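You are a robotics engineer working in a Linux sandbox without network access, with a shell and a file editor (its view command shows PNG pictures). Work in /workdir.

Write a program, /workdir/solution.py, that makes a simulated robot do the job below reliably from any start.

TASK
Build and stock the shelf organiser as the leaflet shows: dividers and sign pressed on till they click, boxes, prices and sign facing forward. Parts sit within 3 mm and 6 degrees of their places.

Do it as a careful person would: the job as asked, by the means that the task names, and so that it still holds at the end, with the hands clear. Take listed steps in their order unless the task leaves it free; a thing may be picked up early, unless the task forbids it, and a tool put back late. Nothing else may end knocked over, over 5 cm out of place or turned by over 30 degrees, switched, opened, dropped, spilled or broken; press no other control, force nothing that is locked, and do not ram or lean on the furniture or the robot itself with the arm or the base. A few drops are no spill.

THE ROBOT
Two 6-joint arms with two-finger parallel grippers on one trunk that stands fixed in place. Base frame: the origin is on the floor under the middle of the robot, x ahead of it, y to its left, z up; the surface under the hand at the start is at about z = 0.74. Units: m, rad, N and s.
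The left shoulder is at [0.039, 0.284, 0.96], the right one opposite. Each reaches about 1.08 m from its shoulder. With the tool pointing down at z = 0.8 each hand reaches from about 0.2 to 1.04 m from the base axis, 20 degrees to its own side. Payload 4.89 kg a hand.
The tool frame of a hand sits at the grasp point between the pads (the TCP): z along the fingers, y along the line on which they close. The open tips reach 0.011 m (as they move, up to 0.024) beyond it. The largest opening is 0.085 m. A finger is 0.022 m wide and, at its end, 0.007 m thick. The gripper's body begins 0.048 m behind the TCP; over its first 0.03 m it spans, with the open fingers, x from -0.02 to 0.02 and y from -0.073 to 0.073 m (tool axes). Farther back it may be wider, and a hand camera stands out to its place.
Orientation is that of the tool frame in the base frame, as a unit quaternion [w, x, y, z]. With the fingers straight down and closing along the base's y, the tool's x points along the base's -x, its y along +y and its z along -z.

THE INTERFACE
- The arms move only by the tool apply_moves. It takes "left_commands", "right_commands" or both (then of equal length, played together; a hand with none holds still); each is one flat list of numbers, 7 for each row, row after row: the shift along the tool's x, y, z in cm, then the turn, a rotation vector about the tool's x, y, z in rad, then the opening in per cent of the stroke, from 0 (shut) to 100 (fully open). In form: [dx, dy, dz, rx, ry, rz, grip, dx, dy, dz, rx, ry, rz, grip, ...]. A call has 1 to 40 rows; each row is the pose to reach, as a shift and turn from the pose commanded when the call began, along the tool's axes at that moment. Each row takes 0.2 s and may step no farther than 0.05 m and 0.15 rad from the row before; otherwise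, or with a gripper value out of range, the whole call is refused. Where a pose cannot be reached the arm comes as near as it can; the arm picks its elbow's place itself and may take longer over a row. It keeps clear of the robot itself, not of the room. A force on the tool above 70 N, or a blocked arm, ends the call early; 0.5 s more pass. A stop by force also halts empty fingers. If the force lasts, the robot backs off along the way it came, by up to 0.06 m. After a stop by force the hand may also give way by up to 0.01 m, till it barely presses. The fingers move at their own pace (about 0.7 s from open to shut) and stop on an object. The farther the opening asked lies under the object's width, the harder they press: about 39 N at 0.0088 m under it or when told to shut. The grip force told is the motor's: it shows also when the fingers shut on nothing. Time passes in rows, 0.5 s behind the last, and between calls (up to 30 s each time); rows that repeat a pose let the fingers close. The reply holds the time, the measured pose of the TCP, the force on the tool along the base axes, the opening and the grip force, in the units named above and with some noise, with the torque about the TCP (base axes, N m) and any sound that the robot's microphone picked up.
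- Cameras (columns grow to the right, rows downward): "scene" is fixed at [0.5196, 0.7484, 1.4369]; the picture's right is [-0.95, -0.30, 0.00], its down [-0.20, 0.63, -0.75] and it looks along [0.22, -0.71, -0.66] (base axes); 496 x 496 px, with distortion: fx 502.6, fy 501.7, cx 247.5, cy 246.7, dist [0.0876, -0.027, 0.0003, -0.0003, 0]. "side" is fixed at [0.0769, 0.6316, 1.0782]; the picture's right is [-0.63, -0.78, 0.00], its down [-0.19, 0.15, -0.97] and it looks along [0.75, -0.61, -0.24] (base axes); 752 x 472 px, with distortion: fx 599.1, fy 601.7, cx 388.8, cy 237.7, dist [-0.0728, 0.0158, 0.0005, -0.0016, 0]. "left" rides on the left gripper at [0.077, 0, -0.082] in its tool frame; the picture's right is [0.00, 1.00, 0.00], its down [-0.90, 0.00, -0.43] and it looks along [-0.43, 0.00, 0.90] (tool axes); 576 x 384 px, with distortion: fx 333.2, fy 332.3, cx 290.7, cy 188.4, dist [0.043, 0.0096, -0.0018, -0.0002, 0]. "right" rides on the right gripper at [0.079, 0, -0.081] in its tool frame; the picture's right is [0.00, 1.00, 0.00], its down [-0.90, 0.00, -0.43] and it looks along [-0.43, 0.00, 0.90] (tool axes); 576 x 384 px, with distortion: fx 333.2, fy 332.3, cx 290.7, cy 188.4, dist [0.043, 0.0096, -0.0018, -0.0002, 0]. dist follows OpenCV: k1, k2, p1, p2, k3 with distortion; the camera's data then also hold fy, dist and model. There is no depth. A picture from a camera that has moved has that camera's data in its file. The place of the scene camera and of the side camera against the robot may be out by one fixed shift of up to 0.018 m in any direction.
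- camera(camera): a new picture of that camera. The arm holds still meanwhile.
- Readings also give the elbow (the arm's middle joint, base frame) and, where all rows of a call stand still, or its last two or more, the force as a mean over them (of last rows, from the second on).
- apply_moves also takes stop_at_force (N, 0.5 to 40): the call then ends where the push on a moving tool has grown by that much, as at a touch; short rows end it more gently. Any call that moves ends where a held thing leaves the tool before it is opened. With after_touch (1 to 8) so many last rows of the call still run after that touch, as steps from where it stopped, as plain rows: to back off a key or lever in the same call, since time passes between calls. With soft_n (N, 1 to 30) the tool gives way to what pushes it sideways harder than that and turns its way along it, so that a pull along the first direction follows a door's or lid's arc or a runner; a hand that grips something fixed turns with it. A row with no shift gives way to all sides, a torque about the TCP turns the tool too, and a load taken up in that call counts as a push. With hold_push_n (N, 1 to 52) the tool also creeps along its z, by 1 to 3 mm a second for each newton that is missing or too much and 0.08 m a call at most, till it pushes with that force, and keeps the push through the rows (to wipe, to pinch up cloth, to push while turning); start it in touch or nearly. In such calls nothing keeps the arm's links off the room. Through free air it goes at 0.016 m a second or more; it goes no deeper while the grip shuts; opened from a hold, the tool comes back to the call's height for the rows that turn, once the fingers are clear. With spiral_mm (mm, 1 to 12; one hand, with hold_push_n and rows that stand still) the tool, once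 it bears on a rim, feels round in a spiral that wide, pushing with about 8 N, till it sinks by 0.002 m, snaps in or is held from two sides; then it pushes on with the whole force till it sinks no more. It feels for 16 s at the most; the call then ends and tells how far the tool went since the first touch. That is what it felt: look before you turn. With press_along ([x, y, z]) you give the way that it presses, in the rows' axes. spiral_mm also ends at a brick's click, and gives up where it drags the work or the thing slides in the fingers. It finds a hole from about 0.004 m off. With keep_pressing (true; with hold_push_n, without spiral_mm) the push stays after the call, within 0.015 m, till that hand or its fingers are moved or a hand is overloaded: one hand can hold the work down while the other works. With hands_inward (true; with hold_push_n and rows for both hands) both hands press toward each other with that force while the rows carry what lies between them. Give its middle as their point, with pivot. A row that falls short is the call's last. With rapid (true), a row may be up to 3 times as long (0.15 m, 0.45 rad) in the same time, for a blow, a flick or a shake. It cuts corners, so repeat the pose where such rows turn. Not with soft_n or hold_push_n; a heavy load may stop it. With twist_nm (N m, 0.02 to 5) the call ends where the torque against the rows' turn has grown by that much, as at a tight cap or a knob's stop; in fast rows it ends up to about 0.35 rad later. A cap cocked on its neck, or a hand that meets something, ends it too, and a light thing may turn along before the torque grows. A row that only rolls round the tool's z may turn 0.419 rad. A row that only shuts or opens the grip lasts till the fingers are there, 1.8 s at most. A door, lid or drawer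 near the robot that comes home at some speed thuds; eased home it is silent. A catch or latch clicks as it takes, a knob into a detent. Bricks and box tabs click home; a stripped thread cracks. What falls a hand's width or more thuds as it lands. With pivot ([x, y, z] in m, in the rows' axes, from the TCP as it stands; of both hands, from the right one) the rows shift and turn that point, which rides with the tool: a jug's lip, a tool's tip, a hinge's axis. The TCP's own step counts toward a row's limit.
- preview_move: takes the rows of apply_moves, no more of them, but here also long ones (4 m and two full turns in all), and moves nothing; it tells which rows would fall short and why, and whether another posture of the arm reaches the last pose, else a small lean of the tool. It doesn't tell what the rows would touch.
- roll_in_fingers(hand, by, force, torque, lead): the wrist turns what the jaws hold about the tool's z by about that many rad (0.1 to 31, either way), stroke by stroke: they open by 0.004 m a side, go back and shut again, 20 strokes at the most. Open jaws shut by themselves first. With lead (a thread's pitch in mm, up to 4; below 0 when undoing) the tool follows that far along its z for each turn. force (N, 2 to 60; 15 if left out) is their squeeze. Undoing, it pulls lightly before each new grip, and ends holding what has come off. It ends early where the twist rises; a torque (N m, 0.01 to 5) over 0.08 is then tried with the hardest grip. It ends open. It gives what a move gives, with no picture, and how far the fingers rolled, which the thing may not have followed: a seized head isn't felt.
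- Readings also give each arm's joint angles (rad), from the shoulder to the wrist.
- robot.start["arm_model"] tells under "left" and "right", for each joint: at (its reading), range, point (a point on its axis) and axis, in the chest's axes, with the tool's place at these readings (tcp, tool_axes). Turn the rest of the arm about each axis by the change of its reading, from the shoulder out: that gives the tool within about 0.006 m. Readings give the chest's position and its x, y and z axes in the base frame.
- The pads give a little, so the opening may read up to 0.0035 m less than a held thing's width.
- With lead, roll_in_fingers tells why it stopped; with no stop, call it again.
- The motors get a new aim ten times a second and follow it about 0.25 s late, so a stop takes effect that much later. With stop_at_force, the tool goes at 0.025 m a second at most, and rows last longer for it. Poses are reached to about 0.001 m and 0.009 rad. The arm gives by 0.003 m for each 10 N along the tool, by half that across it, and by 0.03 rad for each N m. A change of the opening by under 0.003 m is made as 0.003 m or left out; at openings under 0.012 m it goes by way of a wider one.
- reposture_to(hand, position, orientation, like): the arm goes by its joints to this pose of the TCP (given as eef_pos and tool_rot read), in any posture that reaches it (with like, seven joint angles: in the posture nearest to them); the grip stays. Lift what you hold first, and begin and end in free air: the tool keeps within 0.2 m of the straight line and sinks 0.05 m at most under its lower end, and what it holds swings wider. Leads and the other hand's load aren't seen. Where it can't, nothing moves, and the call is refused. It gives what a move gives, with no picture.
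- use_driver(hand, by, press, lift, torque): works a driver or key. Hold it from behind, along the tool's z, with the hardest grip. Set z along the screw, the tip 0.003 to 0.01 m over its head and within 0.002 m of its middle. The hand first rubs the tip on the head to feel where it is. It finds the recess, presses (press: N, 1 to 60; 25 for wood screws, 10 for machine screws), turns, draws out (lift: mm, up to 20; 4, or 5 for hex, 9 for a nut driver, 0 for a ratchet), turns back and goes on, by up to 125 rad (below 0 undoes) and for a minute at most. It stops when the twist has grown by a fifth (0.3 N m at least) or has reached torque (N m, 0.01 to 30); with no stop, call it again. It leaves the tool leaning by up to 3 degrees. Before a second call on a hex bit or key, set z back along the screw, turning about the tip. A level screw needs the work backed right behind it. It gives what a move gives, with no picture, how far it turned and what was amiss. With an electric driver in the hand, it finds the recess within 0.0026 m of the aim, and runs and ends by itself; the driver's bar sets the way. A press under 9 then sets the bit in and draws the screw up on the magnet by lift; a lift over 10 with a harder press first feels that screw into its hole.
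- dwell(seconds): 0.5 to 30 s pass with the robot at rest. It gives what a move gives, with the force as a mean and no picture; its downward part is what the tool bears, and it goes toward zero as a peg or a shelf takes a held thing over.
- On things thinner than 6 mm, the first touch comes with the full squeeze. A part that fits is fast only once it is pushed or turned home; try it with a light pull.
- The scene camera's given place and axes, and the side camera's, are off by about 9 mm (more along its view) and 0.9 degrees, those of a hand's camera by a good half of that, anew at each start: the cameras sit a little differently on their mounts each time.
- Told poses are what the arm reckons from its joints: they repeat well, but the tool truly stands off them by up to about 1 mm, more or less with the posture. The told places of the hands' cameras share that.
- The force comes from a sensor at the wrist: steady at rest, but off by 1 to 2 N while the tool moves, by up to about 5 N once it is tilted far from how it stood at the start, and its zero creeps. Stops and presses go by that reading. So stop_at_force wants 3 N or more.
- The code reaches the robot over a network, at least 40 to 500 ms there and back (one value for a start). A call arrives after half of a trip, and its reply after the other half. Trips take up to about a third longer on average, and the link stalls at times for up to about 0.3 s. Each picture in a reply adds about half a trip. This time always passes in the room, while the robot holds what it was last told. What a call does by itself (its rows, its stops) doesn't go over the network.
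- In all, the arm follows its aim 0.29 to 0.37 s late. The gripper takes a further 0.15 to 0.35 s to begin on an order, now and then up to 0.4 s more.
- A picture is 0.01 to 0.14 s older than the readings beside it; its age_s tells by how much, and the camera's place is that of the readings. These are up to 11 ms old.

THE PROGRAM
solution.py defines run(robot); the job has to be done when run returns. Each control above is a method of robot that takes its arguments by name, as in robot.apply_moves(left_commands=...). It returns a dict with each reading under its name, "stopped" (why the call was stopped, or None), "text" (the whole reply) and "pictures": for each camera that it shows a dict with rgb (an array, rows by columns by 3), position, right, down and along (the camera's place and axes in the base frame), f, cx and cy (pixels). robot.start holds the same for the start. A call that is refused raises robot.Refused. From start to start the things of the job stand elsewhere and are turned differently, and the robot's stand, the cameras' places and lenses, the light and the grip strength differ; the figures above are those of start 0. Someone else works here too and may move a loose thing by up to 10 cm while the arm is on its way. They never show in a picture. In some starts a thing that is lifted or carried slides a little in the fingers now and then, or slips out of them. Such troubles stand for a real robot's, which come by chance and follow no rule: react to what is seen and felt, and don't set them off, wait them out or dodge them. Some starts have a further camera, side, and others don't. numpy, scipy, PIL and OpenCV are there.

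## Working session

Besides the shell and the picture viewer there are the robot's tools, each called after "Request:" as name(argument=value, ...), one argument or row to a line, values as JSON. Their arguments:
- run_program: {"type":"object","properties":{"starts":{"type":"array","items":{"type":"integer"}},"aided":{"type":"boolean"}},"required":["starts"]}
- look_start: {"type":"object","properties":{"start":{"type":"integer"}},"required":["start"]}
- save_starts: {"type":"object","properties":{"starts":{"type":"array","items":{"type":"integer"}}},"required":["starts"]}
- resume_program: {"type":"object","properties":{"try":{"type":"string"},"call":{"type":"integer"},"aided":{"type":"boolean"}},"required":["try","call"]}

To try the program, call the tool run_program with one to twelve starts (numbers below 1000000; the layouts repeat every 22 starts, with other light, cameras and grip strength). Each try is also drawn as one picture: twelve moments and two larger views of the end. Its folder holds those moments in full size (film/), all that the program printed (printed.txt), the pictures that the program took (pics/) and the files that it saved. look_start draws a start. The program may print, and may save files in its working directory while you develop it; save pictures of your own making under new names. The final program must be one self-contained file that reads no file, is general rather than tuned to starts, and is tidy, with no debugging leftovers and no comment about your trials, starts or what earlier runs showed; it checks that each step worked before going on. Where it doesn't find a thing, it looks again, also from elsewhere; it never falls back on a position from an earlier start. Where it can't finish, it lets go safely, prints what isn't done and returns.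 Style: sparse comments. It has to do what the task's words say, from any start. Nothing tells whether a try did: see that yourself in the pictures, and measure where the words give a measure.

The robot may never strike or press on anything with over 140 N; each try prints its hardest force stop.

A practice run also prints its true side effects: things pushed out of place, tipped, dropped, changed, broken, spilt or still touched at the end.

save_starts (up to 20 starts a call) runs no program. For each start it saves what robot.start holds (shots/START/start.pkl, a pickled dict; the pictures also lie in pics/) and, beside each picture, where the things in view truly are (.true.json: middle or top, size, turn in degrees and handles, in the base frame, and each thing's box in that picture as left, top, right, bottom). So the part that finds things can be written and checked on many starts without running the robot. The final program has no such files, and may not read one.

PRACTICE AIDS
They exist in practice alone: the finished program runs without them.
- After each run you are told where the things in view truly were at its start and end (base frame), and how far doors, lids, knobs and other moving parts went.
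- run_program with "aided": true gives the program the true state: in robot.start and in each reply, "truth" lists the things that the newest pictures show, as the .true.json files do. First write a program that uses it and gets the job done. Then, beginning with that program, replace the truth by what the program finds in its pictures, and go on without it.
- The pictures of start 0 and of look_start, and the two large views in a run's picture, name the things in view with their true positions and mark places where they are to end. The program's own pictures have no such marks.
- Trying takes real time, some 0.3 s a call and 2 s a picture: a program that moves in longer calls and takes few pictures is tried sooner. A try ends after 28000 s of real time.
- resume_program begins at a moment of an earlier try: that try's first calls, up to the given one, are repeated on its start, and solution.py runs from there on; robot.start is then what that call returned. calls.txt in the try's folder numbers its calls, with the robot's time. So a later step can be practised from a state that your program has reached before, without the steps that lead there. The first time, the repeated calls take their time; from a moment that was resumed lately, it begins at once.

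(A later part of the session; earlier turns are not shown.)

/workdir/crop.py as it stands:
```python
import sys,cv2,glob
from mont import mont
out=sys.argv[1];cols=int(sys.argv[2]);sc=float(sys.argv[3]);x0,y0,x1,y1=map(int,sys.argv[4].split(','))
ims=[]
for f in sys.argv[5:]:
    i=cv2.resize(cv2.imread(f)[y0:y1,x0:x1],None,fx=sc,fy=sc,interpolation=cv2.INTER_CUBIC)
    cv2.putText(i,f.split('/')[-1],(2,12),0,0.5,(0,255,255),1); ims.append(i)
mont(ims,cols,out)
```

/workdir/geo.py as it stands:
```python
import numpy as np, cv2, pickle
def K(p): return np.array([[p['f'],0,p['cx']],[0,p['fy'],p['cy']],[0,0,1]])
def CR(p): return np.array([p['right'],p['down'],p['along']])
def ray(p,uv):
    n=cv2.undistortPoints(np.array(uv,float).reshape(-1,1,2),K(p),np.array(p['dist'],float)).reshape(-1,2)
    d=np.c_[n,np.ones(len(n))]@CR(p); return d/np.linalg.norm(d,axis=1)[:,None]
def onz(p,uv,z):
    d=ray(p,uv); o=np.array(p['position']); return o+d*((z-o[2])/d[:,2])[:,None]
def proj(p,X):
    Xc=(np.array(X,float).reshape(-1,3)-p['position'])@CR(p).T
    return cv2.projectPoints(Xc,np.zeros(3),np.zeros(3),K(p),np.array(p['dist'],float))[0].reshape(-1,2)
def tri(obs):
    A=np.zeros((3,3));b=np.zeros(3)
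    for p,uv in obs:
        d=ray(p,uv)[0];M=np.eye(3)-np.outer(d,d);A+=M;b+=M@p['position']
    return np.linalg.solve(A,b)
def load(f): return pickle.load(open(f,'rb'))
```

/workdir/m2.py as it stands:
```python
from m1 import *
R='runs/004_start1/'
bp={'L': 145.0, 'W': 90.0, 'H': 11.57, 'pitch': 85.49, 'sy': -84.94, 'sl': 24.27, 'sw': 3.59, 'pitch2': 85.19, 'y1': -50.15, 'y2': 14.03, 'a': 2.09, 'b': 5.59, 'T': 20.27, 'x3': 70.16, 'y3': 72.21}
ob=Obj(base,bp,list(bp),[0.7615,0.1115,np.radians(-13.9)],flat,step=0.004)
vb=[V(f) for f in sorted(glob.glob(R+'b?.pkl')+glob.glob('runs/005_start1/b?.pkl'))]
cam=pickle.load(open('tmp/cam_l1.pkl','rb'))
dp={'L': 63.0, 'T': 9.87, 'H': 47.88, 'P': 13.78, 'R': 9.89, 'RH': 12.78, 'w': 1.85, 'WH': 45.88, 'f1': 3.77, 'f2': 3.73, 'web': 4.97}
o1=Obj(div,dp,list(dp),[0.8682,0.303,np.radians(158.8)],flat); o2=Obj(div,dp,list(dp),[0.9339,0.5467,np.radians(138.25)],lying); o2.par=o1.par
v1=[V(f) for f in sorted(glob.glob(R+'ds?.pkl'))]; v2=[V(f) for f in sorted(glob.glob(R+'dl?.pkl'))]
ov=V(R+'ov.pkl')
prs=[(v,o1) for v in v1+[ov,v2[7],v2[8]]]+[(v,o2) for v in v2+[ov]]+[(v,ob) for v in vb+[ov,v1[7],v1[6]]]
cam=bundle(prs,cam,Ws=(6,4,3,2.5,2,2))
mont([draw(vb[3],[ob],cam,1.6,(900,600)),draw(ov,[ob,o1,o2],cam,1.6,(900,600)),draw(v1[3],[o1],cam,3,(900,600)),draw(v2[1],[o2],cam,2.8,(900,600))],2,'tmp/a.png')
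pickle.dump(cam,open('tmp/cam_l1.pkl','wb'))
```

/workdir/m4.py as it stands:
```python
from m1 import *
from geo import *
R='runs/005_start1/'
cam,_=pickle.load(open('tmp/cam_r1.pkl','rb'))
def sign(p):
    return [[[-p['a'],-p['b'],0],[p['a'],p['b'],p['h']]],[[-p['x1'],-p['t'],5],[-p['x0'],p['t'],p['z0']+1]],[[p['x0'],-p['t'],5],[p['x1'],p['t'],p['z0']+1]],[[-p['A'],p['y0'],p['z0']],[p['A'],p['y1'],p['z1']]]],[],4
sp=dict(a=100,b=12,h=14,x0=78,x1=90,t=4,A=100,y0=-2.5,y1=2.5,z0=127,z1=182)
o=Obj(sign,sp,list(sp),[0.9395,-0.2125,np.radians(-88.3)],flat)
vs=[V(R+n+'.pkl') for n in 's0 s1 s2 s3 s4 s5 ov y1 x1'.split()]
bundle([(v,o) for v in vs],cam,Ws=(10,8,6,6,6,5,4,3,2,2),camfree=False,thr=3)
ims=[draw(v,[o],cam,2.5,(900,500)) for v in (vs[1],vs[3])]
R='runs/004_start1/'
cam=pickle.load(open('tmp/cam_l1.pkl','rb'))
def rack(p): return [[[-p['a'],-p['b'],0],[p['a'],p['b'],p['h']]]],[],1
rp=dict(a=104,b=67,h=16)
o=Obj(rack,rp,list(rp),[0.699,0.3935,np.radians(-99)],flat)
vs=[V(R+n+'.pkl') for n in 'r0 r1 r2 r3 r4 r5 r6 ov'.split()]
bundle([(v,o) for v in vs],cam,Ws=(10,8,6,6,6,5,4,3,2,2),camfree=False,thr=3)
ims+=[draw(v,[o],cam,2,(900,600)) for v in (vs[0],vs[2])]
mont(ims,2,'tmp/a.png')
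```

View /workdir/tmp/a.png

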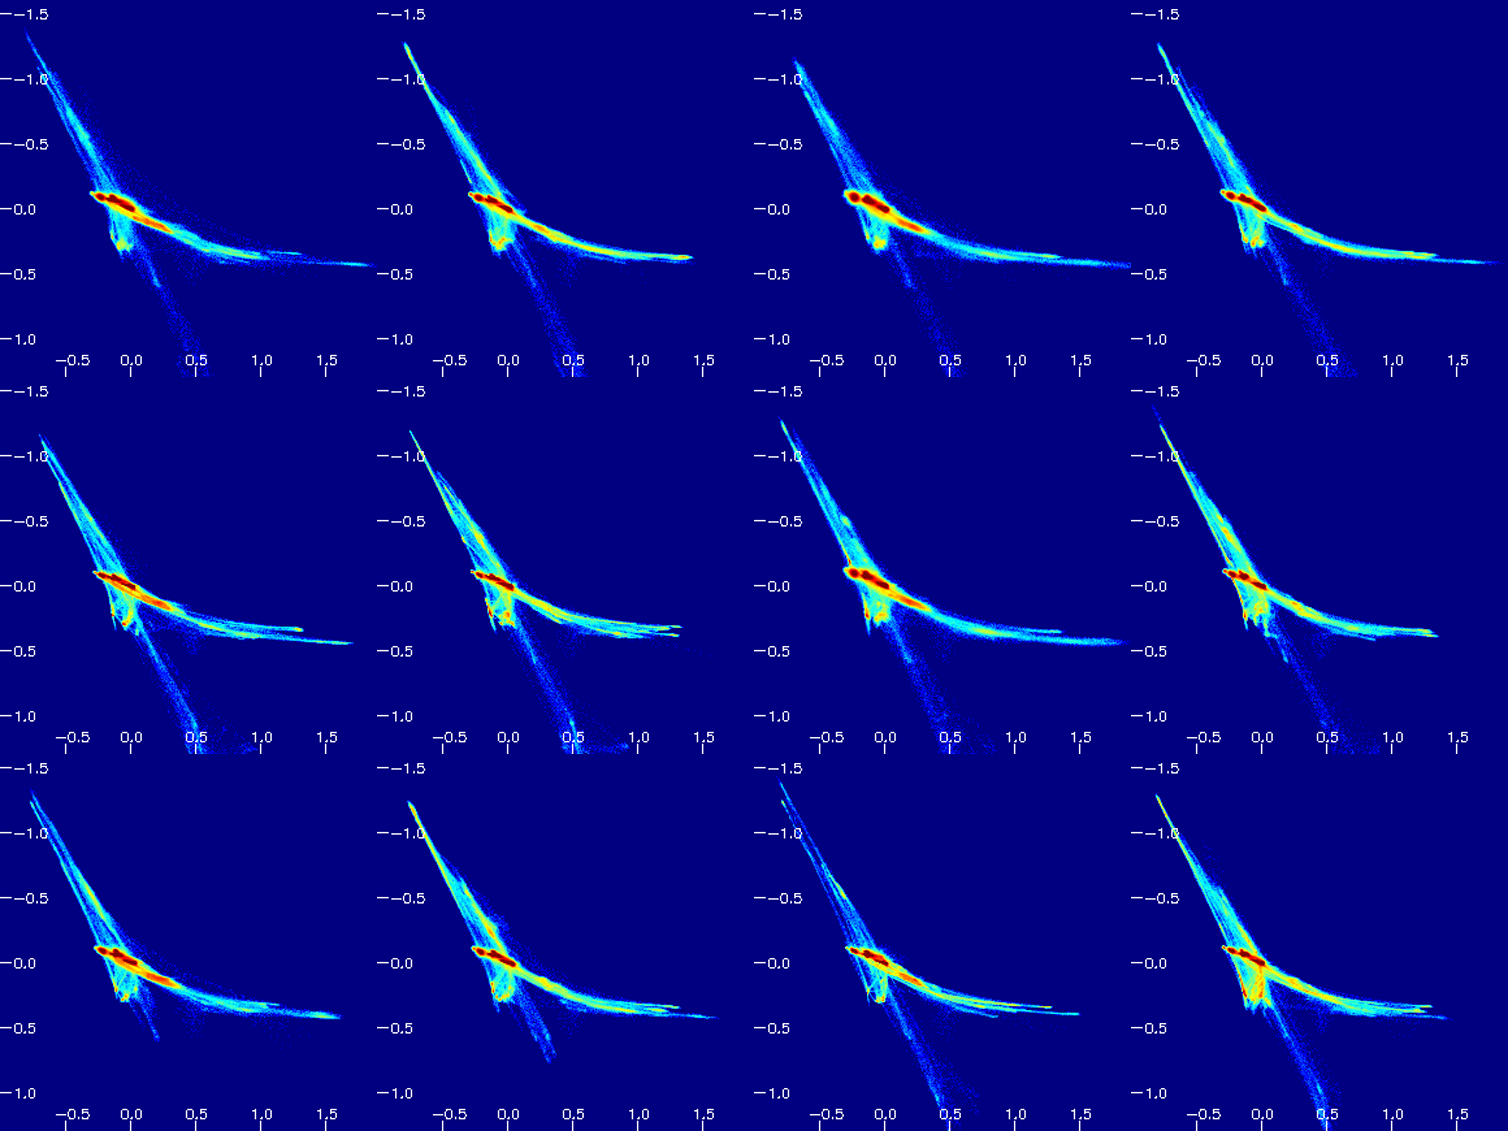

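```bash
cd /workdir; grep -h -A7 "^def " m2.py m3.py m4.py | grep -v "^--" | cut -c1-260 | head -50; python3 crop.py tmp/a.png 4 1.3 120,40,460,300 runs/005_start1/c[0-3].png runs/005_start1/x[0-3].png runs/004_start1/r[0-3].png
```

```text
def cub(p): return [[[-p['a'],-p['b'],0],[p['a'],p['b'],p['h']]]],[],1
def clip(p):
    a,b,h=p['a'],p['b'],p['h']
    return [[[-a,-b,p['d']],[a,b,h]],[[-a,-b,0],[a,-p['s'],h]],[[-a,p['s'],0],[a,b,h]]],[],3
def sign(p):
    return [[[-p['a'],-p['b'],0],[p['a'],p['b'],p['h']]],[[-p['x1'],-p['t'],5],[-p['x0'],p['t'],p['z0']+1]],[[p['x0'],-p['t'],5],[p['x1'],p['t'],p['z0']+1]],[[-p['A'],p['y0'],p['z0']],[p['A'],p['y1'],p['z1']]]],[],4
bx=dict(a=27,b=22,h=120)
B=[Obj(cub,bx,[],[x,y,np.radians(t)],flat) for x,y,t in((0.786,-0.407,10),(0.735,-0.256,-97),(0.815,-0.108,-66))]
vs={n:V(R+n+'.pkl') for n in 'ov x0 x1 x2 x3 y0 y1 y2 y3 s0 s1 s2 s3 s4 s5 c0 c1 c2 c3 c4 c5 c6 c7 k0 k1 k2 k3'.split()}
prs=[(vs[n],B[0]) for n in 'ov x0 x1 x2 x3 s0'.split()]+[(vs[n],B[1]) for n in 'ov y0 y1 y2 y3'.split()]+[(vs[n],B[2]) for n in 'ov s0 s1 s2'.split()]
cam=bundle(prs,np.zeros(6),Ws=(25,20,15,10,8,6,6,4,3,2))
cp=dict(a=26,b=7,h=36,d=26,s=3)
def P(n):
    v=vs[n];Rr,o=v.pose(cam);p=dict(v.p);p['right'],p['down'],p['along']=Rr;p['position']=o;return p
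T=lambda *o:tri([(P(n),(np.array(uv)-[634*(int(n[1])%3),422*(int(n[1])//3)])/1.1) for n,uv in o]).round(4)
print(T(('s0',(208,319)),('s1',(783,296)),('s2',(1441,157)),('s4',(844,785))),T(('s0',(222,280)),('s1',(810,235)),('s2',(1474,123))),T(('s1',(1080,232)),('s4',(1045,569))),T(('s2',(1691,344)),('s4',(1072,609))))
print(T(('s0',(248,217)),('s1',(846,138)),('s2',(1517,72))),T(('s0',(428,215)),('s1',(1049,136)),('s4',(1008,513))),T(('s0',(247,244)),('s1',(842,170))))
pickle.dump((cam,[o.pose for o in B+C]),open('tmp/cam_r1.pkl','wb'))
def sign(p):
    return [[[-p['a'],-p['b'],0],[p['a'],p['b'],p['h']]],[[-p['x1'],-p['t'],5],[-p['x0'],p['t'],p['z0']+1]],[[p['x0'],-p['t'],5],[p['x1'],p['t'],p['z0']+1]],[[-p['A'],p['y0'],p['z0']],[p['A'],p['y1'],p['z1']]]],[],4
sp=dict(a=100,b=12,h=14,x0=78,x1=90,t=4,A=100,y0=-2.5,y1=2.5,z0=127,z1=182)
o=Obj(sign,sp,list(sp),[0.9395,-0.2125,np.radians(-88.3)],flat)
vs=[V(R+n+'.pkl') for n in 's0 s1 s2 s3 s4 s5 ov y1 x1'.split()]
bundle([(v,o) for v in vs],cam,Ws=(10,8,6,6,6,5,4,3,2,2),camfree=False,thr=3)
ims=[draw(v,[o],cam,2.5,(900,500)) for v in (vs[1],vs[3])]
R='runs/004_start1/'
def rack(p): return [[[-p['a'],-p['b'],0],[p['a'],p['b'],p['h']]]],[],1
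rp=dict(a=104,b=67,h=16)
o=Obj(rack,rp,list(rp),[0.699,0.3935,np.radians(-99)],flat)
vs=[V(R+n+'.pkl') for n in 'r0 r1 r2 r3 r4 r5 r6 ov'.split()]
bundle([(v,o) for v in vs],cam,Ws=(10,8,6,6,6,5,4,3,2,2),camfree=False,thr=3)
ims+=[draw(v,[o],cam,2,(900,600)) for v in (vs[0],vs[2])]
mont(ims,2,'tmp/a.png')
```

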